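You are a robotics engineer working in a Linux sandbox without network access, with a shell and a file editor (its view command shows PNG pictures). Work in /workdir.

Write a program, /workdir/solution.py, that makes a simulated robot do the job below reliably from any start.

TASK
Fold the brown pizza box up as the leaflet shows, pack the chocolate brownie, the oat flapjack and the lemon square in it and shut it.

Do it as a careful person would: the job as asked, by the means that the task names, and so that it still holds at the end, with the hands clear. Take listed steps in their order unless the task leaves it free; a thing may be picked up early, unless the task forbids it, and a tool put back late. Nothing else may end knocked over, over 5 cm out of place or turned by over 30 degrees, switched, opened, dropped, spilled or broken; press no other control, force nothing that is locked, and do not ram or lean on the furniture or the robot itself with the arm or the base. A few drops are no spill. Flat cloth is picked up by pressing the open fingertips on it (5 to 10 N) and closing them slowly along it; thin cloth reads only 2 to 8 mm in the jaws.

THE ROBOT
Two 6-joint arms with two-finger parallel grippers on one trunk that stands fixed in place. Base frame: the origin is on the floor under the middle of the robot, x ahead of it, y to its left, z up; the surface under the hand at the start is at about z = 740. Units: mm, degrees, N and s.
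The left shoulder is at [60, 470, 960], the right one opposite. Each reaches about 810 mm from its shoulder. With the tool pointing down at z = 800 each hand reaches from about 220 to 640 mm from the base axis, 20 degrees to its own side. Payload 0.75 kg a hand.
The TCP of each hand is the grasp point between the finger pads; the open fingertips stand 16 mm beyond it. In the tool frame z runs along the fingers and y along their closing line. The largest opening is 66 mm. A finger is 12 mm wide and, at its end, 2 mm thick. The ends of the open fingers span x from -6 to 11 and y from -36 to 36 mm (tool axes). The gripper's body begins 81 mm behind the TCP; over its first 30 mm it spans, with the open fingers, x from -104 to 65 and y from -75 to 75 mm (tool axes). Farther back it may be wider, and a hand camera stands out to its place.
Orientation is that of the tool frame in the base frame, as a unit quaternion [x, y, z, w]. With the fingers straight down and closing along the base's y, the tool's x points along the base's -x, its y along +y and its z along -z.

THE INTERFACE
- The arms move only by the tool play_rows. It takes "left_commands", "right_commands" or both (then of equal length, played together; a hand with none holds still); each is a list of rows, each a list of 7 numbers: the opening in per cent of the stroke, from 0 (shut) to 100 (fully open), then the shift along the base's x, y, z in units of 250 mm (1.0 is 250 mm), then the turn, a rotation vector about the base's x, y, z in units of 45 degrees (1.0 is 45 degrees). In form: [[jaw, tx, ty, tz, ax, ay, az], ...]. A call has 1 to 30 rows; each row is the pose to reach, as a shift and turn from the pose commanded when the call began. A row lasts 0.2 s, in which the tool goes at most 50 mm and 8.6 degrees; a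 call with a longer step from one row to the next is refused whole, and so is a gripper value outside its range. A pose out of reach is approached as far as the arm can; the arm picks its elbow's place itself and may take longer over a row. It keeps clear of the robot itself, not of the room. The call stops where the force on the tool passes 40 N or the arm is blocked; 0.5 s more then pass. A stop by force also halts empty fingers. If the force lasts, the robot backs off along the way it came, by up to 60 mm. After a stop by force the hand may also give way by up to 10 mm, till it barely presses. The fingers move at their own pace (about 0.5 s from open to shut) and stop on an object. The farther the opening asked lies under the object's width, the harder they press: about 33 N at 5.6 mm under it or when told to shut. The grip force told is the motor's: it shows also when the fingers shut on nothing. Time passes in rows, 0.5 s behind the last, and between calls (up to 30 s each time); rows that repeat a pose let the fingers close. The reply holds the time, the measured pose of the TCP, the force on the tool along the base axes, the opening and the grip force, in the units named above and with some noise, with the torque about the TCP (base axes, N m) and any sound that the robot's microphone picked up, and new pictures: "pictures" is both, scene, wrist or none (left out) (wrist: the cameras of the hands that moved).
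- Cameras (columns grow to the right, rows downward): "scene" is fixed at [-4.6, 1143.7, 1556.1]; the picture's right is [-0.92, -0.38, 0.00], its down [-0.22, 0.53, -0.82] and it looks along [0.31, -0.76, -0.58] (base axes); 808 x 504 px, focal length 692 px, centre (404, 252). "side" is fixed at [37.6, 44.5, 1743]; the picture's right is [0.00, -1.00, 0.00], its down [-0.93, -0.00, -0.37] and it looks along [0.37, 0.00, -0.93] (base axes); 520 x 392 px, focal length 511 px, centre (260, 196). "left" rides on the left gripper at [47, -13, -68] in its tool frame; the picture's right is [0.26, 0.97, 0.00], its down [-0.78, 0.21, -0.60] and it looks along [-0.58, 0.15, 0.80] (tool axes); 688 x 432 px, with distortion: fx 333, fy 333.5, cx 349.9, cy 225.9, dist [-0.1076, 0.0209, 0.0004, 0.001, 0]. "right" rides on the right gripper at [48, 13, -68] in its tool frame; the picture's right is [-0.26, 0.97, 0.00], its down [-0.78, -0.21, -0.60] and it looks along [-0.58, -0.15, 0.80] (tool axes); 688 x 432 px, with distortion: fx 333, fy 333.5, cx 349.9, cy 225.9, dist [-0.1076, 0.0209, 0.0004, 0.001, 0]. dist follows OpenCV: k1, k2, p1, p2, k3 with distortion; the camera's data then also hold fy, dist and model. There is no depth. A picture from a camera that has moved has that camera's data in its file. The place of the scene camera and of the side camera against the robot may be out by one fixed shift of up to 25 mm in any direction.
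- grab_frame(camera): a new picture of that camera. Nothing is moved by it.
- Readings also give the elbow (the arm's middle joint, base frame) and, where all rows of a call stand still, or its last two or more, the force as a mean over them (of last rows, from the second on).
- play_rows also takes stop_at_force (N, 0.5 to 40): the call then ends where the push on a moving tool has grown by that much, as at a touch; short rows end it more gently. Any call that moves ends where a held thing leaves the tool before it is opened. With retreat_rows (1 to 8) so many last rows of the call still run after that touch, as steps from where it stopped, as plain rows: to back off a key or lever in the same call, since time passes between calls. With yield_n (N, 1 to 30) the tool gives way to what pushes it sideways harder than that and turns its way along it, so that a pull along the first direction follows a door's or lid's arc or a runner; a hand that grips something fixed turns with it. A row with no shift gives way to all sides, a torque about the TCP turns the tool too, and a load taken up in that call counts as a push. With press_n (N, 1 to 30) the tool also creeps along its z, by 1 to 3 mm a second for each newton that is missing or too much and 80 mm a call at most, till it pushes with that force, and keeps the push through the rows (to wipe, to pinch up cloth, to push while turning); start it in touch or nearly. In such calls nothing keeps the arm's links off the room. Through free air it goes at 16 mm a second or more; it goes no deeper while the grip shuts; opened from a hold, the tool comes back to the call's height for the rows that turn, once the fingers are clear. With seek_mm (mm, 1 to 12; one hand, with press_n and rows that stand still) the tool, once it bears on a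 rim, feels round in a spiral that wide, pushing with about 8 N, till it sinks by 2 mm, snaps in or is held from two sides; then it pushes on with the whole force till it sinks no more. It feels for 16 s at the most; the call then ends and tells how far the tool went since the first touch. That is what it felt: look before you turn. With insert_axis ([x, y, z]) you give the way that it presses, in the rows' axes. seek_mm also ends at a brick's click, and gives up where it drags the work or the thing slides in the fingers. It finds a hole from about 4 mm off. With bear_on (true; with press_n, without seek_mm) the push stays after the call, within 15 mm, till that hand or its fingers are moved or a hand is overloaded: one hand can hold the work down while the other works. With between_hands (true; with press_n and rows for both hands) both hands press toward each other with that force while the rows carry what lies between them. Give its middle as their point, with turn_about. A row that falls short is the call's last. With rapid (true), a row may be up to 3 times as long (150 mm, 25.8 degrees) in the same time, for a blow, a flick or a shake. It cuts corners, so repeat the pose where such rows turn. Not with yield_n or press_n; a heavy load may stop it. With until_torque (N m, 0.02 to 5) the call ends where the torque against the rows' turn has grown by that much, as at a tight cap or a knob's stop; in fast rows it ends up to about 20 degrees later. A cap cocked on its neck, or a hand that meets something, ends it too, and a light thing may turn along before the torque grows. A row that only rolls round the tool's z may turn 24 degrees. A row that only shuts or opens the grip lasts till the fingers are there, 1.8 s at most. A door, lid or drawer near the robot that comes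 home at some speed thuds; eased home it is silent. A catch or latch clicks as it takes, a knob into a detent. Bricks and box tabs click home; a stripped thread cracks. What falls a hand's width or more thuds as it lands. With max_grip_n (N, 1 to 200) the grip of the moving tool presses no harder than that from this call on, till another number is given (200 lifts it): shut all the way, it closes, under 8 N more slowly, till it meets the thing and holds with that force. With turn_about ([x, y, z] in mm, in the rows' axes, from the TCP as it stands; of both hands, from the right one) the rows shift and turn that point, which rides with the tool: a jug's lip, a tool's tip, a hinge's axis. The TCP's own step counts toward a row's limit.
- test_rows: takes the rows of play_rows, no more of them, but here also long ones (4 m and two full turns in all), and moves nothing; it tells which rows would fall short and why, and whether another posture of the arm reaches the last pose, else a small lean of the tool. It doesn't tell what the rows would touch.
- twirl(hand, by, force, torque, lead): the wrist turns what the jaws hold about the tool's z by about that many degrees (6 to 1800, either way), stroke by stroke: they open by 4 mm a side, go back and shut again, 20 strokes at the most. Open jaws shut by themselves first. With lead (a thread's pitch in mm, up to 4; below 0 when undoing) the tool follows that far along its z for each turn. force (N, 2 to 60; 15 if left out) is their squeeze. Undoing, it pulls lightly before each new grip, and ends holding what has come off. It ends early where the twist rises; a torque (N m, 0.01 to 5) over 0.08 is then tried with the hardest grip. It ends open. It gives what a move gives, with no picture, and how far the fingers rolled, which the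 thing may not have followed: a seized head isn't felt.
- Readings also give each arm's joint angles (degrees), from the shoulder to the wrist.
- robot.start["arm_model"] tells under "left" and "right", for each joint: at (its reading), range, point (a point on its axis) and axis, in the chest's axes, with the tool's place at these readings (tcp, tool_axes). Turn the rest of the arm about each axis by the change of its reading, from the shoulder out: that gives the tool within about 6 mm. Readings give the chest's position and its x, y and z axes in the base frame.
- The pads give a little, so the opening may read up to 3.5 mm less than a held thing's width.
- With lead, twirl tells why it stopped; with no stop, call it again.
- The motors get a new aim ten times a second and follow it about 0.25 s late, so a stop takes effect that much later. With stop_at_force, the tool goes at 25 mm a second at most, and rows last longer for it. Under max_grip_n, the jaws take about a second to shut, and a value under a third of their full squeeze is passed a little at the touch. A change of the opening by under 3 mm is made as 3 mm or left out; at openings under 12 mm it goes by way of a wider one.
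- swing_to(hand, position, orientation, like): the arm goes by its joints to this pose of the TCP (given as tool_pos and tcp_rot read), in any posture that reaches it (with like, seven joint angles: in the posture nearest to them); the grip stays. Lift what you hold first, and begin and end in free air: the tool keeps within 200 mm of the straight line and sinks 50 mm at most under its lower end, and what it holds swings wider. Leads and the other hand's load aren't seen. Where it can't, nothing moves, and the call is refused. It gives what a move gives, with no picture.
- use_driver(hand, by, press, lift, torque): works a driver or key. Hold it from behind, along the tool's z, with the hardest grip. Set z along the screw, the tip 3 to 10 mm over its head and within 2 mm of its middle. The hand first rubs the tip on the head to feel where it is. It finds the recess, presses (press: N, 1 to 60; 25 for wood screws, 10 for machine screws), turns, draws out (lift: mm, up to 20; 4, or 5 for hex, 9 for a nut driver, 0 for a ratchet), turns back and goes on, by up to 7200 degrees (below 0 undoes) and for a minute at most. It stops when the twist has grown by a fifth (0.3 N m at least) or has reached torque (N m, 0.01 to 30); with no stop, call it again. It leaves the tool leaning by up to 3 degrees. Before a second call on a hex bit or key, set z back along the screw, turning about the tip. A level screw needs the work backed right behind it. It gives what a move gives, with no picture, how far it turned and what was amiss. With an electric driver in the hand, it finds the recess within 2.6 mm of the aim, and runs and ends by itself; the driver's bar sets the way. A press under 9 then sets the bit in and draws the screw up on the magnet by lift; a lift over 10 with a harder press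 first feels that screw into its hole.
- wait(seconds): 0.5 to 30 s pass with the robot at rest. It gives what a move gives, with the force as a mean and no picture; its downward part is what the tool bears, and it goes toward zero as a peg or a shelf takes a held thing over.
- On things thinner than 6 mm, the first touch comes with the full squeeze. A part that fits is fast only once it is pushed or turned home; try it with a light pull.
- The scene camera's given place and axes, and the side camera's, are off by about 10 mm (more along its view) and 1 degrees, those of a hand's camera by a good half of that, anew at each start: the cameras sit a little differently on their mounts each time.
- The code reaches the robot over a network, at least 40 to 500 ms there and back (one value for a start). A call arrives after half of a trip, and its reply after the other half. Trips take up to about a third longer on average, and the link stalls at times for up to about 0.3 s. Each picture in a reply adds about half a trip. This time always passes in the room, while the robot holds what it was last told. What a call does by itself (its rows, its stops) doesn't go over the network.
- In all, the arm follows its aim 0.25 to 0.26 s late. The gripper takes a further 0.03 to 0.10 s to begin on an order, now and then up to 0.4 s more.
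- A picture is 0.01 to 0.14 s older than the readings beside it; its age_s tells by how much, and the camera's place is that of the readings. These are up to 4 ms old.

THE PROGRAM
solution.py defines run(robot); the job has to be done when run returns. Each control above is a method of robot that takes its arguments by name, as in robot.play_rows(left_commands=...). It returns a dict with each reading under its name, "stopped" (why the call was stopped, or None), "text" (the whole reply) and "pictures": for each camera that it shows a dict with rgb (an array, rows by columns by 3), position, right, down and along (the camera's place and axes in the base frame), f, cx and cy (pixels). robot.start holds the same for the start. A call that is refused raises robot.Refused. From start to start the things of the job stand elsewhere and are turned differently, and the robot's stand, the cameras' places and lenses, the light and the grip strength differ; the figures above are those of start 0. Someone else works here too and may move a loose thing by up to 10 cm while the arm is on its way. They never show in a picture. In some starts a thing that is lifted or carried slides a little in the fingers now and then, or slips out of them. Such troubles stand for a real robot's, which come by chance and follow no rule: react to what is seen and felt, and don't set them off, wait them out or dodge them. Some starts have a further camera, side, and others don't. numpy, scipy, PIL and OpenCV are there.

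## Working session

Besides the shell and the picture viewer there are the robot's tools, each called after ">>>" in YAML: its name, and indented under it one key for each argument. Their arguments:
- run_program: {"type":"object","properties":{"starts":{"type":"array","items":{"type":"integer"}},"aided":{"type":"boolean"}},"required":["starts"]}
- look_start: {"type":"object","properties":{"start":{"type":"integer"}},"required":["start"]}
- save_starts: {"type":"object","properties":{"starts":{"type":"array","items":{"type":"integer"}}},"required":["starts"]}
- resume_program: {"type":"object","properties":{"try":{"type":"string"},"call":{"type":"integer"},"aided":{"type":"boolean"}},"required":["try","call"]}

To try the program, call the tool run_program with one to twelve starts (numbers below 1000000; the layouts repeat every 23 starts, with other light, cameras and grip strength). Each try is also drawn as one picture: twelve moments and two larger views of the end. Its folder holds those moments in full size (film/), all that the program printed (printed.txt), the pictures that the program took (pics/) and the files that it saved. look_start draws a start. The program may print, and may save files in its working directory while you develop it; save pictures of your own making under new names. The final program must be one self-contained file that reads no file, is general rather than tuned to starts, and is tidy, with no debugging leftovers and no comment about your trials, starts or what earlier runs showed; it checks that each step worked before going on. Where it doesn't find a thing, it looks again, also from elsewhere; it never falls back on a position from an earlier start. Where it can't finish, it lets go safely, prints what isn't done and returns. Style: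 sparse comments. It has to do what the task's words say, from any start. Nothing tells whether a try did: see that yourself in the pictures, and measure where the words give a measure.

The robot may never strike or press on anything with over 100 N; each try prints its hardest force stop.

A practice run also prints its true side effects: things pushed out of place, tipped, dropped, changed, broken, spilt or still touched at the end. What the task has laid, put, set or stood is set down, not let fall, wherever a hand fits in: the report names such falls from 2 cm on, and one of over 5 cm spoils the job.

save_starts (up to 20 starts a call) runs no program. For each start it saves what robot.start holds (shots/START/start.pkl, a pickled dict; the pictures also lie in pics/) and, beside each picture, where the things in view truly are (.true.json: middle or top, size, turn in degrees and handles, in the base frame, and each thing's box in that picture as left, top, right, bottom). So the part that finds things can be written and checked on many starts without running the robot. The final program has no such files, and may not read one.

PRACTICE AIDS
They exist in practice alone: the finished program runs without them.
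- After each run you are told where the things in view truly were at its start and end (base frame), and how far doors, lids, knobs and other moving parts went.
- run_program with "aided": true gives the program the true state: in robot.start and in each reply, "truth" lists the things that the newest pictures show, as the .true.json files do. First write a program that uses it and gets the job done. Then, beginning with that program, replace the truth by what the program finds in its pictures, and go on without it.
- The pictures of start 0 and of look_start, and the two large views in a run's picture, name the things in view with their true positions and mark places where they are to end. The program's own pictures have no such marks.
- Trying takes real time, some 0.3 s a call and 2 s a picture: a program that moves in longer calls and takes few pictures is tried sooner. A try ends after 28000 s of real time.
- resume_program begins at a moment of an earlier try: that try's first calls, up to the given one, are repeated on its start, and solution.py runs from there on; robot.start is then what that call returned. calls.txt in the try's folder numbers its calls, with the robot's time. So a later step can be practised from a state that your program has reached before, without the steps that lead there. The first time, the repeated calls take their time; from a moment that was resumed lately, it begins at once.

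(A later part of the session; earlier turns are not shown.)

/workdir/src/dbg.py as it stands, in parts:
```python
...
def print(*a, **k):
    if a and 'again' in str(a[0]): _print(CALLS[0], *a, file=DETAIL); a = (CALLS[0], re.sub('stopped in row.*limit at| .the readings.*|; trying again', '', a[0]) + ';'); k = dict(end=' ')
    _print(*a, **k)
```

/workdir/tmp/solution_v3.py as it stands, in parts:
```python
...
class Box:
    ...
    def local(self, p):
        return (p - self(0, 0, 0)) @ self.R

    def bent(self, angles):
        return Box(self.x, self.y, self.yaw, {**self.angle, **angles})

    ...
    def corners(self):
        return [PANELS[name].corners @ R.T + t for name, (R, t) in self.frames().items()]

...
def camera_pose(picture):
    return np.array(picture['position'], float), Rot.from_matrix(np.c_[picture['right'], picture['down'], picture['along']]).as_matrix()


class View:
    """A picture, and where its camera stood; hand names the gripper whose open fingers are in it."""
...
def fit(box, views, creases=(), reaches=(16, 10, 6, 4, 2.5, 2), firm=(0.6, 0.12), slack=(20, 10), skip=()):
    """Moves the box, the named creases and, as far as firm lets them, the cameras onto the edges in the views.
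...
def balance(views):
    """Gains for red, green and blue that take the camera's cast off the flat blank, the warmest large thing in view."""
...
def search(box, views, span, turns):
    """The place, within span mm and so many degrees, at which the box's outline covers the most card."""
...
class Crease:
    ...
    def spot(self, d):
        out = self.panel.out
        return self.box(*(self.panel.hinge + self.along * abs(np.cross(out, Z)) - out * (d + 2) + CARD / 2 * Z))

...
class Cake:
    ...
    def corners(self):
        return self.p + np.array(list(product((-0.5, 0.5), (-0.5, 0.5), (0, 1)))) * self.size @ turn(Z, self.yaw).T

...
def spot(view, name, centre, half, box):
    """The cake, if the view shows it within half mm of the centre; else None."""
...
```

View /workdir/tmp/m.png

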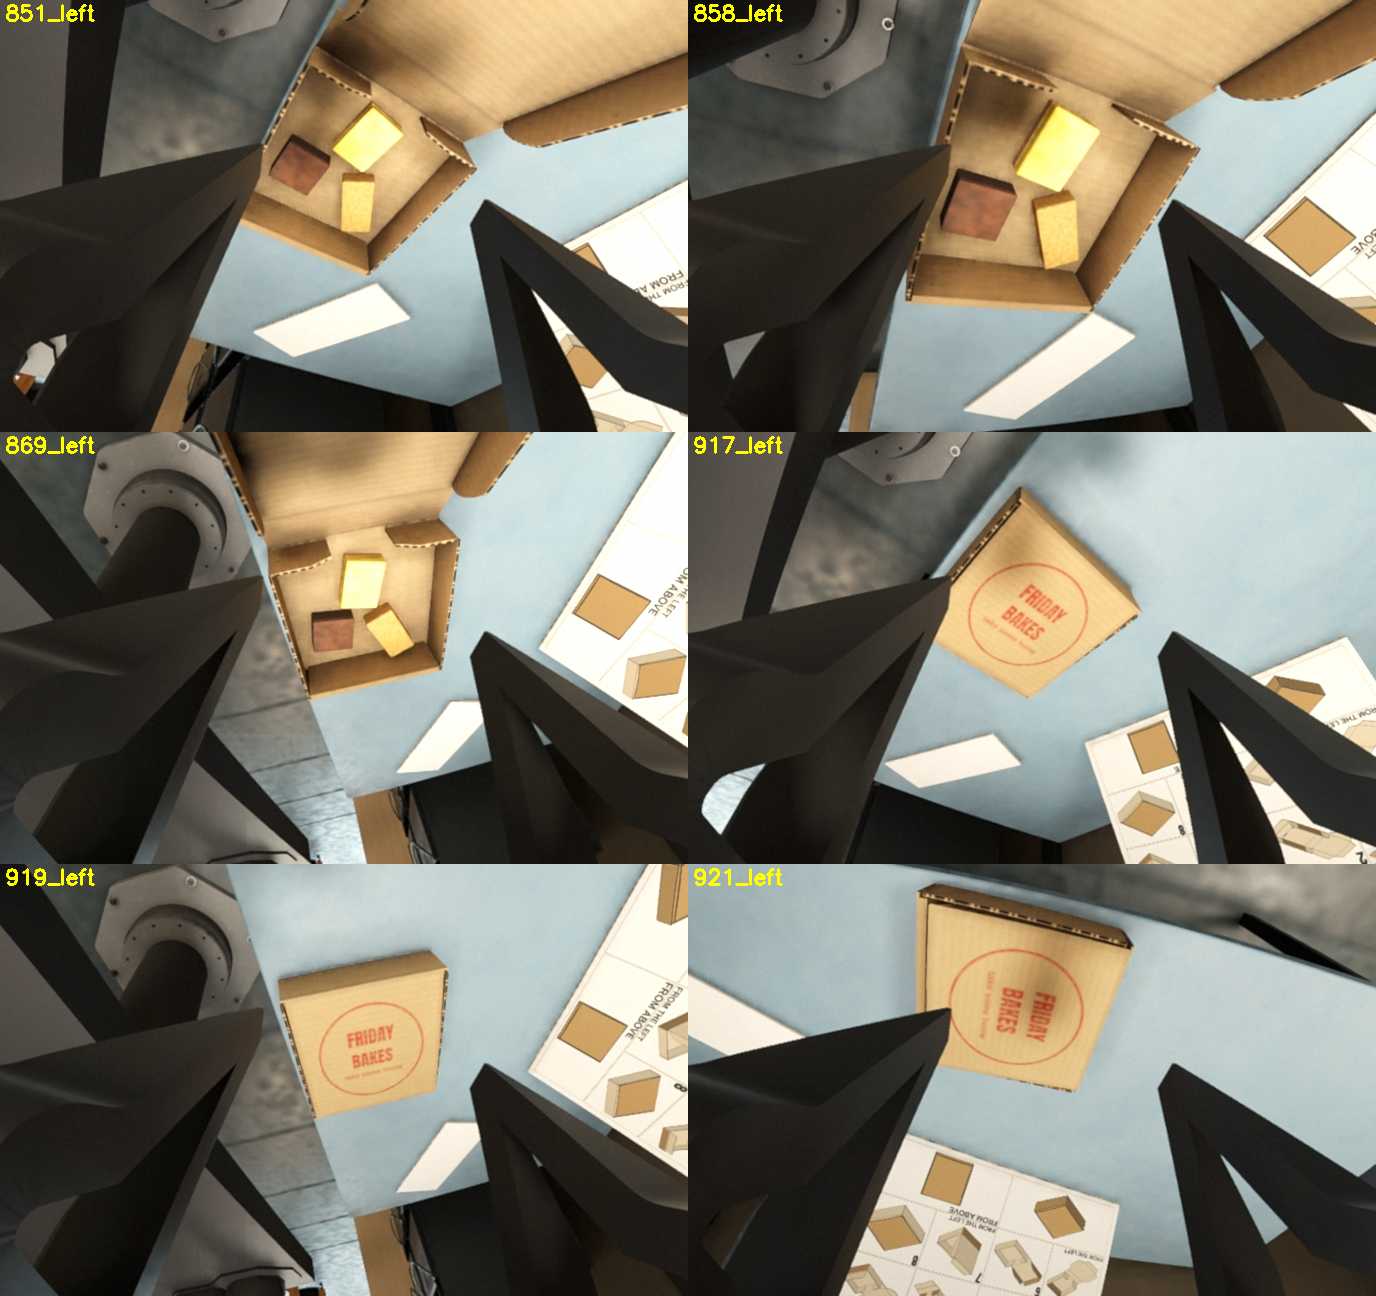

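```bash
cd /workdir; ls runs/131_start249/pics | grep png | tail -42 | tr '\n' ' '; echo; cat src/see.py
```

```text
697_left.png 699_left.png 717_left.png 719_left.png 735_left.png 737_left.png 740_right.png 742_right.png 744_right.png 747_right.png 749_right.png 757_left.png 759_left.png 762_right.png 764_right.png 768_right.png 770_right.png 786_left.png 788_left.png 791_left.png 793_left.png 796_right.png 798_right.png 802_right.png 804_right.png 819_left.png 821_left.png 824_left.png 826_left.png 829_right.png 831_right.png 835_right.png 837_right.png 851_left.png 853_left.png 856_left.png 858_left.png 866_left.png 869_left.png 917_left.png 919_left.png 921_left.png 


FINGERS = [[(0, 120), (232, 102), (235, 165), (112, 432), (0, 432)], [(455, 160), (688, 242), (688, 432), (462, 432), (430, 205)]]
BROWN = 0.17


def camera_pose(picture):
    return np.array(picture['position'], float), Rot.from_matrix(np.c_[picture['right'], picture['down'], picture['along']]).as_matrix()


class View:
    """A picture, and where its camera stood; hand names the gripper whose open fingers are in it."""

    def __init__(self, picture, p, R, gains=(1, 1, 1), hand=None):
        self.p, self.R = p, R
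        self.focal, self.centre = vec(picture['f'], picture.get('fy', picture['f'])), vec(picture['cx'], picture['cy'])
        self.dist = picture.get('dist', (0,) * 5)
        self.rgb = cv2.GaussianBlur(picture['rgb'].astype(np.float32), (0, 0), 0.8)
        red, green, blue = cv2.split((self.rgb + 10) * np.float32(gains))
        self.tint, self.redness, self.warmth, self.light = np.log(red / blue), np.log(red / green), red - blue, np.log(green)
        # Overexposed card is warmer than it shows.
        self.tint += 0.1 * np.clip((self.rgb[..., 0] - 245) / 10, 0, 1) * np.clip((245 - self.rgb[..., 2]) / 15, 0, 1)
        self.open = np.ones(red.shape, np.float32)
        for finger in FINGERS if hand else ():
            cv2.fillPoly(self.open, [np.int32([(u if hand == 'left' else 695 - u, v) for u, v in finger])], 0)
        dark = cv2.morphologyEx(np.uint8(self.rgb.max(2) < 0.36 * np.percentile(self.rgb.max(2), 95)), cv2.MORPH_OPEN, np.ones((5, 5)))
        self.clear = self.open * (1 - cv2.dilate(dark, np.ones((7, 7))))

    def project(self, P):
        Q = (P - self.p) @ self.R
        x, y = (Q[..., i] / np.maximum(Q[..., 2], 1) for i in (0, 1))
        k1, k2, p1, p2, k3 = self.dist
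        r = x * x + y * y
        g = 1 + r * (k1 + r * (k2 + r * k3))
        uv = np.stack([x * g + 2 * p1 * x * y + p2 * (r + 2 * x * x), y * g + p1 * (r + 2 * y * y) + 2 * p2 * x * y], -1)
        return np.where((r > 3)[..., None], -9, uv * self.focal + self.centre - 0.5).astype(np.float32)

    def sample(self, P, *layers):
        """The layers' values at a two-dimensional array of points; 0 outside the picture."""
        uv = self.project(P)
        return [cv2.remap(layer, uv, None, cv2.INTER_LINEAR) for layer in layers]

    def edges(self, box, reach):
        """Looks across the box's expected edges for the real ones, up to reach mm away."""
        P, N, which, cut, free = box.contour(self.p)
        uv = self.project(np.array([P, P + N]))
        pixel = 1 / np.clip(np.linalg.norm(uv[1] - uv[0], axis=1), 0.05, 20)
        step = np.maximum(0.7 * pixel, reach / 15)
        offset = step[:, None] * np.arange(-19, 20)
        warmth, tint, light, clear, opened = self.sample(
            P[:, None] + offset[..., None] * N[:, None], self.warmth, self.tint, self.light, self.clear, self.open)

        def drop(a):
            return a[:, 1:-5] + a[:, 2:-4] - a[:, 4:-2] - a[:, 5:-1]

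        outline = drop(warmth) / 60 * (tint[:, :-6] > BROWN) * (tint[:, :-6] - tint[:, 6:] > 0.12) * (np.minimum(clear[:, :-6], clear[:, 6:]) > 0.99)
        inner = abs(drop(light)) / 0.25 * (np.minimum(tint[:, :-6], tint[:, 6:]) > BROWN) * (np.minimum(opened[:, :-6], opened[:, 6:]) > 0.99)
        strength = np.where(free[:, None], outline, inner)
        best = (strength * (abs(offset[:, 3:-3]) < (reach + 0.7 * pixel)[:, None]))[:, 1:-1].argmax(1) + 1
        rows = np.arange(len(P))
        a, b, c = (strength[rows, best + i] for i in (-1, 0, 1))
        miss = offset[rows, best + 3] + step * np.clip(0.5 * (a - c) / np.minimum(a - 2 * b + c, -1e-6), -0.5, 0.5)
        shown = np.where(free, clear[:, 15:24].min(1), opened[:, 15:24].min(1)) > 0.99
        found = (b > 0.5) & (b >= np.maximum(a, c)) & (abs(miss) < reach + pixel)
        return Edges(P, N, which, free, miss, np.hypot(0.6 * pixel, 0.3 + 0.2 * cut), shown, found)


Edges = namedtuple('Edges', 'points normals which free miss noise shown found')


def fit(box, views, creases=(), reaches=(16, 10, 6, 4, 2.5, 2), firm=(0.6, 0.12), slack=(20, 10), skip=()):
    """Moves the box, the named creases and, as far as firm lets them, the cameras onto the edges in the views.

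    Each crease comes with the doubt about its angle. Returns the box, the share of its outline that was met,
    and the information matrix of the unknowns.
    """
    box, count = box.bent({}), 3 + len(creases)
    spread = np.r_[slack[0], slack[0], slack[1], [creases[name] for name in creases], np.tile(np.repeat(firm, 3), len(views))]
    total = np.zeros(len(spread))
    for reach in reaches:
        frames, rows, misses, noises, shown = box.frames(), [], [], [], 0
        for i, view in enumerate(views):
            e = view.edges(box, reach)
            use = e.found & (e.free | (reach < 3)) & ~np.isin(e.which, skip)
            P, N = e.points[use], e.normals[use]
            J = np.zeros((len(P), len(spread)))
            J[:, :2], J[:, 2] = N[:, :2], np.radians(np.cross(P - box(0, 0, 0), N)[:, 2])
            for k, name in enumerate(creases):
                (R, t), panel = frames[name], PANELS[name]
                J[:, 3 + k] = np.radians(np.cross(P - R @ panel.hinge - t, N) @ R @ np.cross(panel.out, Z)) * np.isin(e.which[use], carried(name))
            J[:, count + 6 * i:count + 6 * i + 6] = -np.c_[N, np.radians(np.cross(P - view.p, N))]
            rows.append(J)
            misses.append(e.miss[use])
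            noises.append(e.noise[use] * np.where(e.free[use], 1, 3))
            shown += (e.shown & e.free).sum()
        J, miss, noise = np.concatenate(rows), np.concatenate(misses), np.concatenate(noises)
        x = np.zeros(len(spread))
        for scale in reach / np.arange(1.5, 7):
            width = np.hypot(noise, scale)
            weight = 0.2 / width ** 2 / (1 + ((miss - J @ x) / width) ** 2) ** 2
            H = J.T @ (J * weight[:, None]) + np.diag(spread ** -2.0)
            x = np.linalg.solve(H, J.T @ (weight * miss) - total / spread ** 2)
        total += x
        box.x, box.y, box.yaw = vec(box.x, box.y, box.yaw) + x[:3]
        for name, change in zip(creases, x[3:]):
            box.angle[name] += change
        for view, change in zip(views, x[count:].reshape(-1, 6)):
            view.p, view.R = view.p + change[:3], spin(change[3:]) @ view.R
    met = sum((e.found & e.free & (abs(e.miss) < 3 * e.noise)).sum() for e in (view.edges(box, 3) for view in views))
    return box, met / max(shown, 30), H


def tally(box, views):
    """For each panel, how much of its edges should show and how much of that is found."""
    edges = [view.edges(box, 1.5) for view in views]
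    return [sum(np.bincount(e.which, e.shown * np.where(e.free, 1, 0.6) * (e.found | every), len(PANELS)) for e in edges) for every in (True, False)]


def merit(box, views):
    shown, found = tally(box, views)
    return 1.5 * found.sum() - 0.5 * shown.sum()


def scan(box, views, name, low, high):
    """The box with this crease at the angle that brings out the most edges."""
    angle = box.angle[name]
    return max((box.bent({name: a}) for a in np.arange(low, high + 1, 3.0)), key=lambda b: merit(b, views) - 0.03 * abs(b.angle[name] - angle))


def recognise(guess, views, unsure, lenient=False):
    """The box as the views show it, or None; unsure holds ranges for the creases that may have moved."""
    doubts = {name: 3 + 7 * lenient for name, angle in guess.angle.items() if angle or name in unsure}
    doubts.update({name: 8 for name in EARS if guess.angle[name] < 20 < guess.angle[PANELS[name].parent]})
    box, met, H = fit(guess, views, doubts, reaches=(25, 16, 10, 6, 4, 2.5, 2), skip=[i for name in unsure for i in carried(name)])
    if np.linalg.inv(H).diagonal()[:2].max() > 3 ** 2:
        return None
    if unsure:
        fits, shapes = [], [box, *(box.bent({name: pick(span) for name, span in unsure.items()}) for pick in (min, np.mean))]
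        for shape in shapes[:len(unsure)] + [box.bent(SHUT)] * (unsure == AJAR):
            for name in [name for name in PANELS if name in unsure]:
                shape = scan(shape, views, name, *unsure[name])
            fits += [fit(shape, views, {**doubts, **dict.fromkeys(unsure, doubt)}, reaches=reaches)
                     for doubt, reaches in ((20, (16, 10, 6, 4, 2.5, 2)), (4, (4, 2.5, 2)))]
        box, met, _ = max(fits, key=lambda fitted: merit(fitted[0], views))
    return box if met > (0.75 if lenient else 0.85) else None


class Grid:
    """Square cells on a level plane."""

    def __init__(self, centre, half, cell, z=TABLE):
        self.cell, self.low = cell, np.array(centre[:2]) - half
        x, y = (self.low[i] + cell * np.arange(int(2 * np.broadcast_to(half, 2)[i] / cell) + 1) for i in (0, 1))
        self.points = np.dstack([*np.meshgrid(x, y), np.full((len(y), len(x)), z)])

    def cover(self, shapes, eye=None):
        """The cells that convex bodies hide from the eye, or from straight above."""
        mask = np.zeros(self.points.shape[:2], np.uint8)
        for P in shapes:
            if eye is not None:
                P = eye + (P - eye) * ((eye[2] - self.points[0, 0, 2]) / np.maximum(eye[2] - P[:, 2:], 20))
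            cv2.fillConvexPoly(mask, cv2.convexHull(np.int32(8 * (P[:, :2] - self.low) / self.cell)), 1, shift=3)
        return mask


def balance(views):
    """Gains for red, green and blue that take the camera's cast off the flat blank, the warmest large thing in view."""
    points = Grid((490, 150), (170, 400), 10).points
    tint, redness, clear = np.concatenate([view.sample(points, view.tint, view.redness, view.clear) for view in views], 1)
    card = (clear > 0.99) & (abs(tint - np.percentile(tint[clear > 0.99], 88)) < 0.06)
    red, blue = 0.12 - np.median(redness[card]), 0.4 - np.median(tint[card])
    return np.exp([red, 0, red - blue])


def search(box, views, span, turns):
    """The place, within span mm and so many degrees, at which the box's outline covers the most card."""
    grid, inner = Grid(box(0, 70, 0), 400 + span, 4), Grid(box(0, 70, 0), 400, 4)
    cards = []
    for view in views:
        tint, clear = view.sample(grid.points, view.tint, view.clear)
        cards.append(np.clip((tint - BROWN) * 10, -1, 1) * clear)
    ranked = []
    for yaw in box.yaw + np.arange(-turns, turns + 1, 3):
        shapes = box.moved(box.x, box.y, yaw).corners()
        score = sum(cv2.matchTemplate(card, np.float32(inner.cover(shapes, view.p)), cv2.TM_CCORR) for card, view in zip(cards, views))
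        _, most, _, (i, j) = cv2.minMaxLoc(score)
        ranked.append((most, box.x + 4 * i - span, box.y + 4 * j - span, yaw))
    return box.moved(*max(ranked)[1:])


class Table:
    """Where the table's near edge runs, and how far each place on it is from the other things."""

    def __init__(self, box, views):
        self.grid = grid = Grid((450, 200), (400, 650), 4)
        card, around = (cv2.dilate(grid.cover(box.corners()), np.ones((n, n))) > 0 for n in (5, 25))
        bare, seen, steps, looks = np.zeros((4, *card.shape))
        for view in views:
            tint, light, clear, opened = view.sample(grid.points, view.tint, view.light, view.clear, view.open)
            usable = cv2.erode(np.uint8((opened > 0.99) & ~card), np.ones((1, 5)))
            steps[:, 2:-2] += (abs(light[:, 4:] - light[:, :-4]) + 2 * abs(tint[:, 4:] - tint[:, :-4]) > 0.16) * usable[:, 2:-2]
            looks += usable
            ring = around & ~card & (clear > 0.99)
            if ring.sum() > 300:
                bare += (clear > 0.99) & (abs(tint - np.median(tint[ring])) < 0.08)
                seen += clear > 0.99
        # Of the long straight steps in colour, the table's edge is the last one ahead of the robot.
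        near = (abs(grid.points[..., 1] - 250) < 450) & (grid.points[..., 0] < 420) & (looks > 0)
        share = (near * steps / np.maximum(looks, 1)).sum(0) / np.maximum(near.sum(0), 50)
        self.edge = grid.points[0, share > 0.75 * share.max(), 0].max() - 6
        free = (bare > 0.25 * seen) | card | (grid.points[..., 0] < self.edge + 16)
        free = cv2.morphologyEx(np.uint8(free), cv2.MORPH_CLOSE, np.ones((5, 5)))
        self.gap = grid.cell * (cv2.distanceTransform(free, cv2.DIST_L2, 5) - cv2.distanceTransform(1 - free, cv2.DIST_L2, 5))

    def room(self, box, points):
        """The least gap between points of the box and other things; a raised point may stand over the board's rim."""
        cells = np.int32(((points @ box.R.T + box(0, 0, 0))[:, :2] - self.grid.low) / self.grid.cell + 0.5)
        i, j = np.clip(cells, 0, np.array(self.gap.shape[::-1]) - 1).T
        return (self.gap[j, i] + 16 * (points[:, 2] > 14)).min()


ERRORS = vec(1, 1, 1, 3, 3, 3, 6, 4, 1.5, 4, 4, 4, 0.6, 0.6, 0.6)


def sight(box, view, rough):
    """Where a camera of unknown error stood against the flat blank, and how well that is known; None if it can't tell."""
    seen = search(box, [view], 120, 12) if rough else box
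    for first in ((25,), (50, 50, 40, 30, 25), (60, 60, 40, 40, 25))[:3 if rough else 1]:
        seen, met, H = fit(seen, [view], reaches=(*first, 16, 10, 6, 4, 2.5, 2), firm=(20, 8), slack=(1e-3, 1e-3))
        if met > 0.9:
            spread = np.linalg.inv(H[3:, 3:]) + np.diag([0.4] * 3 + [0.07] * 3) ** 2
            return seen.local(view.p), seen.R.T @ view.R, np.linalg.cholesky(np.linalg.inv(spread)).T


def calibrate(box, sights):
    """Finds the blank's place and the arms' errors that explain the sights; tells which share of them agrees."""
    arms = list(sights)

    def misses(x):
        placed, out = box.moved(*x[:3]), []
        for arm, error in zip(arms, x[3:].reshape(-1, 15)):
            for q, p, R, weight in sights[arm]:
                eye, axes = arm.camera(q, error)
                out.append(weight @ np.r_[placed(*p) - eye, rotvec(placed.R @ R @ axes.T)])
        return np.array(out)

    x = np.r_[box.x, box.y, box.yaw, np.concatenate([arm.error for arm in arms])]
    trust = np.ones((sum(map(len, sights.values())), 1))
    for _ in range(4):
        x = least_squares(lambda x: np.r_[(misses(x) * trust).ravel(), x[3:] / np.tile(ERRORS, len(arms))], x, max_nfev=4).x
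        size = np.linalg.norm(misses(x), axis=1, keepdims=True)
        trust = 1 / np.sqrt(1 + (size / max(4, np.median(size))) ** 4)
    for arm, error in zip(arms, x[3:].reshape(-1, 15)):
        arm.error = error
    return box.moved(*x[:3]), np.mean(size < 7)
```

```bash
cd /workdir; sed -n 80,200p src/box.py; cat src/dbg.py; ls exp dev | tr '\n' ' '
```

```text
        out = {'base': (self.R, self(0, 0, 0))}
        for name, panel in PANELS.items():
            if panel.parent:
                R, t = out[panel.parent]
                Q = turn(np.cross(panel.out, Z), self.angle[name])
                out[name] = R @ Q, t + R @ (panel.hinge - Q @ panel.hinge)
        return out

    def on(self, name, p):
        """Where a point of a panel is, given as the blank lies flat."""
        R, t = self.frames()[name]
        return R @ p + t

    def corners(self):
        return [PANELS[name].corners @ R.T + t for name, (R, t) in self.frames().items()]

    def footprint(self):
        """Points of the edges that are near the table, in the box's own axes."""
        points = np.concatenate([self.local(PANELS[name].rim[::3] @ R.T + t) for name, (R, t) in self.frames().items()])
        return points[points[:, 2] < 35]

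    def cast(self, eye, points):
        """How far along the rays from the eye to the points each panel is met; 1 is at the point."""
        depths = []
        for name, (R, t) in self.frames().items():
            panel = PANELS[name]
            slope = (points - eye) @ R @ panel.normals.T
            reach = (panel.levels - panel.normals @ ((eye - t) @ R)) / np.where(abs(slope) < 1e-9, 1e-9, slope)
            enter, leave = np.where(slope <= -1e-9, reach, 0).max(1), np.where(slope > -1e-9, reach, 9).min(1)
            depths.append(np.where(enter < leave, enter, np.inf))
        return np.array(depths)

    def contour(self, eye):
        """The edges that show from the eye: points, outward normals, panels, widths of the cut side, and whether no card is behind."""
        found = []
        for i, (name, (R, t)) in enumerate(self.frames().items()):
            panel = PANELS[name]
            ray = panel.rim - (eye - t) @ R
            a, b = (ray * panel.cut).sum(1)[:, None], (ray * panel.face).sum(1)[:, None]
            normal = (abs(b) * panel.cut + abs(a) * panel.face) / np.hypot(a, b)
            cut = CARD * (a < 0) * abs(a) / np.hypot(a, b)
            found.append(np.c_[panel.rim @ R.T + t, normal @ R.T, np.full(len(ray), i), cut][a[:, 0] * b[:, 0] < 0])
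        found = np.concatenate(found)
        P, N, which, cut = found[:, :3], found[:, 3:6], found[:, 6].astype(int), found[:, 7]
        far = np.linalg.norm(P - eye, axis=1)
        own, near, wide = (self.cast(eye, P + d * N) for d in (-0.3, 1.0, 4.0))
        behind = (np.minimum(near, wide).min(0) - 1) * far
        keep = (own.argmin(0) == which) & (behind > 7)
        return (P - 0.3 * cut[:, None] * N)[keep], N[keep], which[keep], cut[keep], np.isinf(behind[keep])


def carried(name):
    """The numbers of the panels that turn with this one."""
    names = [name]
    for other, panel in PANELS.items():
        if panel.parent in names:
            names.append(other)
    return [list(PANELS).index(n) for n in names]


import pickle, time, traceback, sys
np.set_printoptions(suppress=True, precision=1, linewidth=200)
LOG = []; TRUTH = {}; PREV = {}; STATE = {}
NAMES = {'left side': 'left side', 'right side': 'right side', 'front wall': 'front', 'wall top': 'top', 'inner wall': 'inner', 'back wall': 'back', 'lid': 'lid', 'lid flap': 'flap', 'left lid wing': 'left wing', 'right lid wing': 'right wing', 'left front ear': 'left front ear', 'right front ear': 'right front ear', 'left back ear': 'left back ear', 'right back ear': 'right back ear'}
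SH = {'left side': 'LS', 'right side': 'RS', 'front': 'FW', 'top': 'WT', 'inner': 'IW', 'back': 'BW', 'lid': 'LID', 'flap': 'FL', 'left wing': 'LW', 'right wing': 'RW', 'left front ear': 'LFE', 'right front ear': 'RFE', 'left back ear': 'LBE', 'right back ear': 'RBE'}
TB = Box(0, 0, 0); CALLS = [0]; VERBOSE = [1]
DETAIL = open('detail.txt', 'w')
def say(*a):
    print(CALLS[0], *a); print(CALLS[0], *a, file=DETAIL)
def detail(*a):
    print(CALLS[0], *a, file=DETAIL)
    if VERBOSE[0] > 1: print(CALLS[0], *a)
def absorb(r):
    for x in r.get('truth') or []:
        n = x['name'].replace('brown pizza ', '').replace('box ', ''); TRUTH[n] = x
        if n in NAMES: TB.angle[NAMES[n]] = x['now']
        if n == 'box': TB.x, TB.y, TB.yaw = *x['centre'][:2], x['yaw']
def changes():
    if 'box' not in TRUTH: return ''
    s = ''; t = TRUTH['box']
    b = f" T {TB.x:.0f},{TB.y:.0f},{TB.yaw:.0f}" + (f" z{t['centre'][2]-741.5:.0f} t{t['tilt']}" if t['tilt'] or t['centre'][2] > 743 else '')
    if b != PREV.get('b'): s += b
    PREV['b'] = b
    for n in CAKES:
        if n in TRUTH:
            x = TRUTH[n]; c = f" {n.split()[1][:4]}{TB.local(vec(*x['centre'])).round().astype(int) if abs(TB.local(vec(*x['centre']))[:2]).max()<100 else np.int32(x['centre'])}{x['yaw']:.0f}" + (f"t{x['tilt']}" if x['tilt'] else '')
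            if c != PREV.get(n): s += c
            PREV[n] = c
    for n in SH:
        if abs(TB.angle[n] - PREV.get(n, 0)) > .9: s += f" {SH[n]}={TB.angle[n]:.0f}"; PREV[n] = TB.angle[n]
    return s
class Spy:
    def __init__(s, robot): s.r = robot; s.start = robot.start; s.Refused = robot.Refused; absorb(robot.start); LOG.append(dict(robot.start, n=CALLS[0]))
    def __getattr__(s, name):
        def call(**k):
            who = [f.name for f in traceback.extract_stack()[:-1] if f.name not in ('play', 'follow', 'wrapped', 'run', '<module>', 'call', '_run_code', '_run_module_as_main', 'persist')][-3:]
            if SPY_PICS and name == 'play_rows' and k.get('pictures') == 'none' and set(who) & SPY_PICS: k['pictures'] = 'wrist'
            r = getattr(s.r, name)(**k); CALLS[0] += 1; absorb(r)
            LOG.append(dict({a: b for a, b in r.items() if a not in ('pictures', 'text', 'truth')}, n=CALLS[0], who=who, pictures={c: dict(p, rgb=cv2.imencode('.png', p['rgb'])[1]) for c, p in (r.get('pictures') or {}).items()}))
            line = '.'.join(who)
            j = STATE.get('job')
            if name == 'play_rows' and j:
                a = j.left if 'left_commands' in k else j.right; j.last = r; b = j.box or TB
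                line += f" {a.name[0]}{b.local(a.at(vec(3.5,0,16))).round().astype(int)} F{(np.array(r[a.name+'_force'])@b.R).round().astype(int)} w{a.width():.0f}/{a.squeeze():.0f}"
            detail(line + changes())
            if r.get('stopped'): detail('STOP', line, r['stopped'][:90])
            for l in r.get('text', '').split('\n'):
                if re.search('heard', l): detail('!!', who[-2:], l[:100])
            return r
        return call
SPY_PICS = set(); KEEP_PICS = True
def mark(j, tag):
    b = j.box
    print(CALLS[0], tag, end='; ')
    detail('==', tag, f'box {b.x:.0f},{b.y:.0f},{b.yaw:.0f}', ' '.join(f'{SH[n]}={b.angle[n]:.0f}' + (f'({TB.angle[n]:.0f})' if TRUTH and abs(TB.angle[n] - b.angle[n]) > 2.5 else '') for n in SH if abs(b.angle[n]) > .5))
    st = {k: v for k, v in vars(j).items() if k not in ('robot', 'last', 'arms', 'left', 'right', 'box', 'table', 'cakes')}; st['table'] = (j.table.edge, np.int16(j.table.gap))
    pickle.dump(dict(call=CALLS[0], cakes={n: (c.p, c.yaw) for n, c in j.cakes.items()}, box=(b.x, b.y, b.yaw, b.angle), st=st, tb=(TB.x, TB.y, TB.yaw, TB.angle), arms=[{k: v for k, v in vars(a).items() if k != 'rig'} for a in j.arms], cams=list(j.robot.start['pictures'])), open(f'state_{tag}.pkl', 'wb'))
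def restore(robot, blob):
    s = min(map(pickle.loads, blob), key=lambda s: sum(np.abs(a['q'] - a['error'][:6] - np.array(robot.start[a['name'] + '_joint angles'])[JOINTS]).sum() for a in s['arms']))
    CALLS[0] = s['call']; TB.x, TB.y, TB.yaw, TB.angle = s['tb']
    j = Job.__new__(Job); j.robot = Spy(robot); j.last = robot.start; vars(j).update(s['st']); j.box = Box(*s['box'])
    j.gains = s['st'].get('gains', dict.fromkeys(s['cams'], np.ones(3))); j.unsure = s['st'].get('unsure', {}); j.cramped = False; j.clicks = s['st'].get('clicks', 0); j.cakes = {n: Cake(n, *c) for n, c in s.get('cakes', {}).items()}
    j.table = Table.__new__(Table); j.table.grid = Grid((450, 200), (400, 650), 4); j.table.edge, j.table.gap = s['st']['table']
    j.robot.start = dict(robot.start, pictures=dict.fromkeys(s['cams']))
    j.arms = j.left, j.right = Arm.__new__(Arm), Arm.__new__(Arm)
    for a, d in zip(j.arms, s['arms']): a.adrift = False; a.gains = np.ones(3); vars(a).update(d); a.rig = j
    return j
BLOB = None
def guard(f):
    def run(robot):
        try:
            j = STATE['job'] = restore(robot, BLOB) if BLOB else Job(Spy(robot))
            f(j)
        except Trouble as e: say('TROUBLE', str(e)[:70], [f.name for f in traceback.extract_tb(e.__traceback__)][2:]); j.retire()
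        except Exception as e: say('CRASH', repr(e)[:200], [(f.name, f.lineno) for f in traceback.extract_tb(e.__traceback__)][2:])
        finally: pickle.dump(LOG, open('log.pkl', 'wb')); DETAIL.close()
    return run
_calibrate = calibrate
def calibrate(box, sights):
    b, a = _calibrate(box, sights); detail('cal', [len(s) for s in sights.values()], round(a, 2), *[x.error[:9] for x in sights]); return b, a
_update = Job.update
def update(j, views, guess=None, lenient=False):
    before = j.box; scans = dict(j.unsure); ok = _update(j, views, guess, lenient); b = j.box
    LOG.append(dict(update=dict(before=(before.x, before.y, before.yaw, before.angle), scans=scans, n=CALLS[0], views=[(v.p, v.R) for v in views], truth=(TB.x, TB.y, TB.yaw, dict(TB.angle)))))
    (say if VERBOSE[0] else detail)(f'see{len(views)} {ok} {b.x:.0f},{b.y:.0f},{b.yaw:.0f}', ' '.join(f'{SH[n]}={b.angle[n]:.0f}' + (f'({TB.angle[n]:.0f})' if TRUTH else '') for n in SH if n in scans or TRUTH and abs(TB.angle[n] - b.angle[n]) > 4))
    return ok
Job.update = update
_follow = Arm.follow
def follow(a, steps, **o):
    r = _follow(a, steps, **o)
    LOG.append(dict(follow=a.name, q=a.q.copy(), slip=a.slip.copy(), push=a.push.copy(), lead=a.lead(a.q, a.slip, a.push), read=a.read() + a.offset, force=r[a.name + '_force'], n=CALLS[0], who=LOG[-1].get('who')))
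    return r
Arm.follow = follow
_spot = spot
def spot(view, name, centre, half, box):
    c = _spot(view, name, centre, half, box); x = TRUTH.get(name)
    LOG.append(dict(spot=dict(name=name, centre=centre, half=half, box=(box.x, box.y, box.yaw, box.angle), view=(view.p, view.R), truth=x, n=CALLS[0])))
    m = 90 if 'brow' in name else 180
    detail('spot', name, half, (f"err {c.p[:2] - x['centre'][:2]} z{c.p[2] - 740:.0f} {(c.yaw - x['yaw'] + m / 2) % m - m / 2:.1f}" if x else f'{c.p}') + f' {c.likeness(view):.2f}' if c else None)
    return c
_carry = Job.carry
def carry(j, cake, goal, grasp, swing, wary):
    detail('carry', cake.name, cake.p, grasp.arm.name, grasp.lean, grasp.aside, j.box.local(goal)[:2], round(swing)); return _carry(j, cake, goal, grasp, swing, wary)
Job.carry = carry
_print = print
def print(*a, **k):
    if a and 'again' in str(a[0]): _print(CALLS[0], *a, file=DETAIL); a = (CALLS[0], re.sub('stopped in row.*limit at| .the readings.*|; trying again', '', a[0]) + ';'); k = dict(end=' ')
    _print(*a, **k)
dev: act.py an1.py an2.py an3.py an4.py an5.py an6.py base0.py box.py cmds.py core.py dbg.py e1.py e10.py e11.py e12.py e13.py e14.py e15.py e16.py e17.py e18.py e19.py e2.py e20.py e21.py e22.py e23.py e24.py e25.py e26.py e27.py e28.py e29.py e3.py e30.py e31.py e32.py e33.py e34.py e35.py e36.py e37.py e4.py e5.py e6.py e7.py e8.py e9.py k1.py kin.py mk.sh mont.py off.py pl1.py pnp0.py templ.py top.py util.py  exp: a.py b.py c.py d.py e.py f.py g.py u.py w.py 
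```

```bash
cd /workdir; cat > tmp/rel.py <<'E'
import sys,json,cv2,numpy as np
sys.path.insert(0,'/workdir')
import importlib.util
sp=importlib.util.spec_from_file_location('s','/workdir/tmp/solution_v3.py'); S=importlib.util.module_from_spec(sp); sp.loader.exec_module(S)
d=sys.argv[1]
def load(n):
    j=json.load(open(f'{d}/pics/{n}.json')); j['rgb']=cv2.imread(f'{d}/pics/{n}.png')[...,::-1].copy(); return j
print(load('851_left').keys() if '249' in d else '')
import glob
for hand in ('left','right'):
    fs=sorted(glob.glob(f'{d}/pics/*_{hand}.png'))[1:15]
    vs=[S.View(p,*S.camera_pose(p),hand=hand) for p in (load(f.split('/')[-1][:-4]) for f in fs)]
    globals()['g'+hand]=S.balance(vs)
ang={'left side':90,'right side':90,'front':89.4,'top':90,'inner':88.6,'back':41,'lid':0,'flap':45,'left wing':90,'right wing':90,**dict.fromkeys(S.EARS,89.5)}
for n in sys.argv[2:]:
    p=load(n); hand=n.split('_')[1]
    v=S.View(p,*S.camera_pose(p),globals()['g'+hand],hand)
    b=S.Box(360,20,0).bent(ang)
    b=S.search(b,[v],140,15)
    b,met,H=S.fit(b,[v],{'back':8,'flap':10,'left wing':5,'right wing':5},reaches=(40,25,16,10,6,4,2.5,2,2),firm=(15,6),slack=(1e-3,1e-3))
    out=f'{n} box {b.x:.0f},{b.y:.0f},{b.yaw:.0f} met {met:.2f}'
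    for name in S.CAKES:
        c=S.spot(v,name,b(0,0,0),80,b)
        if c:
            x,y,_=b.local(c.corners()).T
            out+=f' | {name.split()[1][:4]} {b.local(c.p).round()} {(c.yaw-b.yaw)%180:.0f} ymin {y.min():.0f} |x| {abs(x).max():.0f}'
    print(out)
E
python3 tmp/rel.py runs/131_start249 786_left 791_left 793_left 819_left 821_left 824_left 826_left 851_left 853_left 856_left 858_left 866_left 869_left
```

```text
dict_keys(['position', 'right', 'down', 'along', 'f', 'cx', 'cy', 'fy', 'dist', 'model', 'age_s', 'rgb'])
786_left box 412,12,0 met 1.02 | brow [-45. -18.   3.] 176 ymin -43 |x| 70
791_left box 404,12,3 met 1.17 | brow [-47. -18.   3.] 175 ymin -42 |x| 71
793_left box 408,8,6 met 1.15 | brow [-46. -17.   3.] 85 ymin -42 |x| 71
819_left box 412,12,0 met 1.03 | brow [-45. -18.   3.] 176 ymin -43 |x| 70 | flap [ 31. -30.   3.] 119 ymin -69 |x| 63
821_left box 420,-16,3 met 1.04 | brow [-43. -20.   3.] 179 ymin -43 |x| 67 | flap [ 32. -32.   3.] 119 ymin -71 |x| 64
824_left box 404,8,3 met 1.11 | brow [-45. -18.   3.] 176 ymin -43 |x| 69 | flap [ 31. -30.   3.] 120 ymin -68 |x| 64
826_left box 412,0,6 met 1.06 | brow [-45. -18.   3.] 177 ymin -42 |x| 69 | flap [ 32. -29.   3.] 119 ymin -68 |x| 63
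851_left box 412,12,0 met 0.99 | brow [-46. -19.   3.] 177 ymin -43 |x| 71 | flap [ 31. -30.   3.] 121 ymin -68 |x| 64 | squa [-4. 42.  3.] 80 ymin 11 |x| 28
853_left box 420,-16,3 met 1.00 | brow [-43. -20.   3.] 179 ymin -43 |x| 67 | flap [ 32. -32.   3.] 119 ymin -71 |x| 64 | squa [-3. 41.  3.] 80 ymin 10 |x| 28
856_left box 408,12,3 met 1.13 | brow [-46. -18.   3.] 87 ymin -42 |x| 70 | flap [ 31. -29.   3.] 119 ymin -68 |x| 63 | squa [ 0. 43.  3.] 80 ymin 11 |x| 25
858_left box 416,4,3 met 1.06 | brow [-46. -18.   3.] 176 ymin -42 |x| 70 | flap [ 31. -30.   3.] 120 ymin -69 |x| 63 | squa [-4. 44.  3.] 80 ymin 13 |x| 29
866_left box 424,132,3 met 1.04 | brow [-39. -22.   3.] 172 ymin -48 |x| 65 | flap [ 29. -43.   3.] 114 ymin -82 |x| 59 | squa [ 0. 36.  3.] 76 ymin 4 |x| 26
869_left box 436,112,3 met 1.05 | brow [-39. -22.   3.] 171 ymin -49 |x| 65 | flap [ 32. -43.   3.] 116 ymin -82 |x| 62 | squa [ 35. -49.   3.] 111 ymin -83 |x| 64
```

```bash
cd /workdir; cat src/core.py | sed -n 1,400p
```

```text
import re
from collections import namedtuple
from contextlib import suppress
from functools import cache
from itertools import combinations, product

import numpy as np
import cv2
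from scipy.optimize import least_squares, minimize
from scipy.spatial.transform import Rotation as Rot

X, Y, Z = np.eye(3)
ORIGIN = np.zeros(3)
TABLE = 740.0
JOINTS = [0, 1, 3, 4, 5, 6]
STIFF = np.array([1.2, 4.6, 6.0, 1.2, 2.0, 0.5])


class Trouble(Exception):
    pass


class OutOfReach(Trouble):
    pass


class Stopped(Trouble):
    pass


def vec(*a):
    return np.array(a, float)


def unit(v):
    return np.asarray(v, float) / np.linalg.norm(v)


def spin(w):
    return cv2.Rodrigues(np.radians(np.asarray(w, float)))[0]


def turn(axis, deg):
    return spin(unit(axis) * deg)


def rotvec(R):
    return Rot.from_matrix(R).as_rotvec(degrees=True)


def frame(z, y):
    z = unit(z)
    y = unit(y - z * (y @ z))
    return np.c_[np.cross(y, z), y, z]


class Arm:
    def __init__(self, rig, name):
        self.rig, self.name = rig, name
        start = rig.robot.start
        m = start['arm_model'][name]
        chest = vec(0, 0, round(start['chest position'][2], -1))
        self.q0 = np.array(m['at'])[JOINTS]
        self.range = np.array(m['range'])[JOINTS]
        self.points = np.array(m['point'])[JOINTS] + chest
        self.axes = np.array([unit(a) for a in np.array(m['axis'])[JOINTS]])
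        self.p0 = np.array(m['tcp']) + chest
        self.R0 = Rot.from_matrix(np.array(m['tool_axes']).T).as_matrix()
        R = Rot.from_quat(start[name + '_tcp_rot']).as_matrix()
        eye, axes = camera_pose(start['pictures'][name])
        self.mount = (eye - start[name + '_tool_pos']) @ R, R.T @ axes
        self.error, self.gains = np.zeros(15), np.ones(3)
        self.jaw, self.laden, self.adrift = 66.0, False, True
        self.slip = np.zeros(6)
        self.push = np.zeros(3)
        self.cmd = self.q = None

    @property
    def offset(self):
        return self.error[:6]

    @property
    def shift(self):
        return self.error[6:9]

    def camera(self, q, error):
        """The camera's true pose, given the errors of the joints, of the shoulder's place and of the camera's mount."""
        p, R, _, _ = self.chain(q + error[:6])
        return p + error[6:9] + R @ (self.mount[0] + error[9:12]), R @ spin(error[12:]) @ self.mount[1]

    def chain(self, q):
        R, t = np.eye(3), np.zeros(3)
        P, A = np.zeros((6, 3)), np.zeros((6, 3))
        for i in range(6):
            P[i], A[i] = R @ self.points[i] + t, R @ self.axes[i]
            Q = spin(A[i] * (q[i] - self.q0[i]))
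            R, t = Q @ R, Q @ (t - P[i]) + P[i]
        return R @ self.p0 + t, R @ self.R0, P, A

    def solve(self, p, R, q):
        q = np.array(q, float)
        for _ in range(30):
            p1, R1, P, A = self.chain(q)
            e = np.r_[p - p1, 3.5 * rotvec(R @ R1.T)]
            if np.abs(e).max() < 0.02:
                break
            J = np.r_[np.cross(A, p1 - P).T * np.pi / 180, 3.5 * A.T]
            d = J.T @ np.linalg.solve(J @ J.T + 0.002 * np.eye(6), e)
            q = np.clip(q + d * min(1, 25 / np.abs(d).max()), *self.range.T)
        return q, np.linalg.norm(e)

    def read(self, reply=None):
        r = reply or self.rig.last
        R = Rot.from_quat(r[self.name + '_tcp_rot']).as_matrix()
        q = np.array(r[self.name + '_joint angles'])[JOINTS]
        return self.solve(np.array(r[self.name + '_tool_pos']), R, q)[0]

    def pose(self):
        p, R, _, _ = self.chain(self.read() + self.offset)
        return p + self.shift, R

    def at(self, point):
        p, R = self.pose()
        return p + R @ point

    def width(self):
        return self.rig.last[self.name + '_grip_width']

    def force(self):
        return np.array(self.rig.last[self.name + '_force'])

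    def squeeze(self):
        return self.rig.last[self.name + '_grasp_force']

    def lead(self, q, slip, push):
        """How far the motors' aims must lie beyond the joints, against weight, friction and a push."""
        p, R, P, A = self.chain(q)
        mass = p - 110 * R[:, 2]
        sag = np.zeros(6)
        sag[1] = (np.cross(A[1], mass - P[1])[2] + np.cross(A[1], P[2] - P[1])[2]) / 800
        sag[2] = np.cross(A[2], mass - P[2])[2] / 600
        friction = vec(0.14, 0.05 + 0.75 * abs(sag[1]), 0.37, 0.2, 0.2, 0.17)
        return sag + friction * slip + self.strain(q, push)

    def strain(self, q, push):
        p, R, P, A = self.chain(q)
        return np.cross(A, p + 16 * R[:, 2] - P) @ push / 1000 / STIFF

    def swing(self, p, R, height=None):
        """Makes this the commanded pose, which after a stop is known only roughly: it is where the hand was before it sagged."""
        try:
            reply = self.rig.note(self.rig.robot.swing_to(hand=self.name, position=list(p), orientation=list(Rot.from_matrix(R).as_quat()),
                                                          like=list(self.rig.last[self.name + '_joint angles'])))
            self.cmd, self.adrift = (p, R), bool(reply['stopped'])
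        except self.rig.robot.Refused:
            p, R, _, _ = self.chain(self.read())
            self.cmd, self.adrift = (vec(*p[:2], height or p[2]), R), True

    def sync(self):
        if self.adrift or np.linalg.norm(self.pose()[0] - self.aim()[0]) > 12:
            p, R, _, _ = self.chain(self.read())
            self.swing(p + 8 * Z, R)
            self.q, self.slip, self.push = self.read() + self.offset, np.zeros(6), np.zeros(3)

    def aim(self, point=ORIGIN):
        p, R, _, _ = self.chain(self.q)
        return p + self.shift + R @ point, R

    def spans(self, p, R, spare=0):
        return np.linalg.norm(p - self.shift - 200 * R[:, 2] - self.points[1]) < 603 - spare

    def posture(self, p, R):
        """The joints for a pose, with the elbow up and the wrist not flipped; None if there are none."""
        if not self.spans(p, R):
            return None
        p = p - self.shift
        d = p - 200 * R[:, 2] - self.points[1]
        q = vec(self.axes[0, 2] * np.degrees(np.arctan2(d[1], d[0])), 20, 70, 0, 70, 0)
        S = self.chain(q)[1].T @ R
        q[5] = np.sign(self.axes[5] @ self.R0[:, 2]) * np.degrees(np.arctan2(S[1, 0] - S[0, 1], S[0, 0] + S[1, 1]))
        q, miss = self.solve(p, R, q)
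        return q if miss < 0.5 and q[4] > 0 else None

    def ease(self, poses):
        """The least room, in degrees, that the joints have along these poses; below 0 if the arm can't follow."""
        q = self.posture(*poses[0][:2])
        if q is None:
            return -1
        room = 90
        for p, R, *_ in poses:
            q1, miss = self.solve(p - self.shift, R, q)
            if miss > 0.5 or not self.spans(p, R) or np.abs(q1 - q).max() > 70:
                return -1
            q = q1
            room = min(room, *(q - self.range[:, 0] - 3), *(self.range[:, 1] - q - 3), 2 * q[4] - 16)
        return room

    def go(self, p, R, point=ORIGIN, jaw=None, **options):
        """Goes by the joints, through free air."""
        self.sync()
        q = self.posture(p - R @ point, R)
        if q is None:
            raise OutOfReach(f'the {self.name} hand cannot reach {p.round()}')
        n = int(np.abs((q - self.q) / (4, 4, 5, 7, 6, 7.5)).max()) + 2
        steps = [(self.q + (q - self.q) * t, ORIGIN, self.jaw if jaw is None else jaw) for t in np.arange(1, n + 1) / n]
        return self.follow(steps, **options)

    def move(self, *goals, speed=35.0, rate=7.0, point=ORIGIN, push=ORIGIN, jaw=None, rest=0, **options):
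        """Takes a point of the tool along true poses (p, R[, push[, jaw]]); speed and rate count per row."""
        (p, R), f, q = self.aim(point), self.push, self.q
        jaw = self.jaw if jaw is None else jaw
        steps = []
        for goal in goals:
            p1, R1 = goal[0], R if goal[1] is None else goal[1]
            f1 = goal[2] if len(goal) > 2 else push
            j0, jaw = jaw, goal[3] if len(goal) > 3 else jaw
            w = rotvec(R1 @ R.T)
            n = int(np.ceil(max(1e-3, np.linalg.norm(p1 - p) / speed, np.linalg.norm(w) / rate, np.linalg.norm(f1 - f) / 3)))
            for t in np.arange(1, n + 1) / n:
                Rt = spin(w * t) @ R
                q, miss = self.solve(p + (p1 - p) * t - Rt @ point - self.shift, Rt, q)
                if miss > 2:
                    raise OutOfReach(f'the {self.name} hand cannot reach {p1.round()}')
                steps.append((q, f + (f1 - f) * t, j0 + (jaw - j0) * t))
            p, R, f = p1, R1, f1
        return self.follow(steps + steps[-1:] * rest, **options)

    def follow(self, steps, **options):
        poses = []
        for q, push, jaw in steps:
            self.slip = np.clip(self.slip + (q - self.q + self.strain(q, push - self.push)) / 0.15, -1, 1)
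            self.q, self.push = q, push
            poses.append((*self.chain(q - self.offset + self.lead(q, self.slip, self.push))[:2], jaw))
        return self.play(poses, **options)

    def play(self, poses, pictures='none', **options):
        p, R = self.cmd
        rows = []
        for p1, R1, jaw in poses:
            w = rotvec(R1 @ R.T)
            n = int(np.ceil(max(1e-3, np.linalg.norm(p1 - p) / 49, np.linalg.norm(w) / 8.4)))
            rows += [(p + (p1 - p) * k / n, spin(w * k / n) @ R, jaw) for k in range(1, n + 1)]
            p, R = p1, R1
        while rows:
            p, R = self.cmd
            part = rows[:30]
            commands = [[float(np.clip(j / 0.66, 0, 100)), *((a - p) / 250), *(rotvec(B @ R.T) / 45)] for a, B, j in part]
            reply = self.rig.note(self.rig.robot.play_rows(
                **{self.name + '_commands': commands}, pictures=pictures if len(rows) <= 30 else 'none', **options))
            self.cmd, self.jaw, stop = part[-1][:2], part[-1][2], reply['stopped']
            if stop:
                self.adrift = True
                self.other().restore()
            if stop and 'left the tool' in stop and not self.laden:
                rows = rows[int(re.search(r'row (\d+)', stop)[1]) - 1:]
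                self.swing(*rows[0][:2], (self.chain(self.q - self.offset)[0] + rows[0][0] - rows[-1][0])[2])
                return self.play(rows, pictures, **options)
            short = [v for k, v in reply.items() if 'out of reach' in k]
            if stop or short:
                self.cmd, self.q, self.push, self.adrift = self.chain(self.read())[:2], self.read() + self.offset, ORIGIN, True
                raise (Stopped if stop else OutOfReach)(f'the {self.name} hand was stopped: {stop or short[0]}')
            rows = rows[30:]
        return reply

    def facing(self, p, toward=0, aside=0, roll=0):
        """The tool at p, tipped toward its shoulder and aside; at no roll the camera is on the shoulder's side."""
        out = unit((p - self.points[1]) * (1, 1, 0))
        across = np.cross(Z, out)
        return spin(aside * out - toward * across) @ frame(-Z, across) @ turn(Z, roll)

    def snap(self):
        self.sync()
        reply = self.grip(66, rows=1, pictures='wrist')
        return self.read(), reply['pictures'][self.name]

    def view(self, shot=None):
        q, picture = shot or self.snap()
        return View(picture, *self.camera(q, self.error), self.gains, self.name)

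    def gaze(self, target, R, height):
        """Brings the camera to where the target shows between the fingers, or as near to there as the arm gets."""
        ray = R @ self.mount[1] @ vec(0, -0.25, 1)
        ideal = target + ray * height / min(ray[2], -0.6) - R @ self.mount[0]
        ideal[2] = max(ideal[2], TABLE + height - 90)
        home = vec(380, 0.55 * self.points[1][1], ideal[2])
        for t in np.arange(0, 1.01, 0.1):
            p = ideal + t * (home - ideal)
            p[0] = np.clip(p[0], 310, 570)
            if self.ease([(p, R)]) > 0:
                self.go(p, R, jaw=66)
                return True
        return False

    def park(self):
        p = vec(340, 0.8 * self.points[1][1], TABLE + 280)
        self.go(p, self.facing(p), jaw=66)

    def other(self):
        return self.rig.left if self is self.rig.right else self.rig.right

    def restore(self):
        """A stop makes both hands' commanded poses the measured ones; this takes up the former one again."""
        aim, self.cmd, self.adrift = self.cmd, self.chain(self.read())[:2], True
        self.play([(*aim, self.jaw)])

    def grip(self, jaw, rows=2, **options):
        return self.play([(*self.cmd, jaw)] * rows, **options)


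class Rig:
    def __init__(self, robot):
        self.robot, self.last, self.clicks = robot, robot.start, 0
        self.arms = self.left, self.right = Arm(self, 'left'), Arm(self, 'right')

    def note(self, reply):
        if 'left_tool_pos' in reply:
            self.last = reply
        self.clicks += sum(line.count('click') for line in reply['text'].splitlines() if line.startswith('heard'))
        return reply

    def wait(self, seconds):
        self.note(self.robot.wait(seconds=seconds))
```

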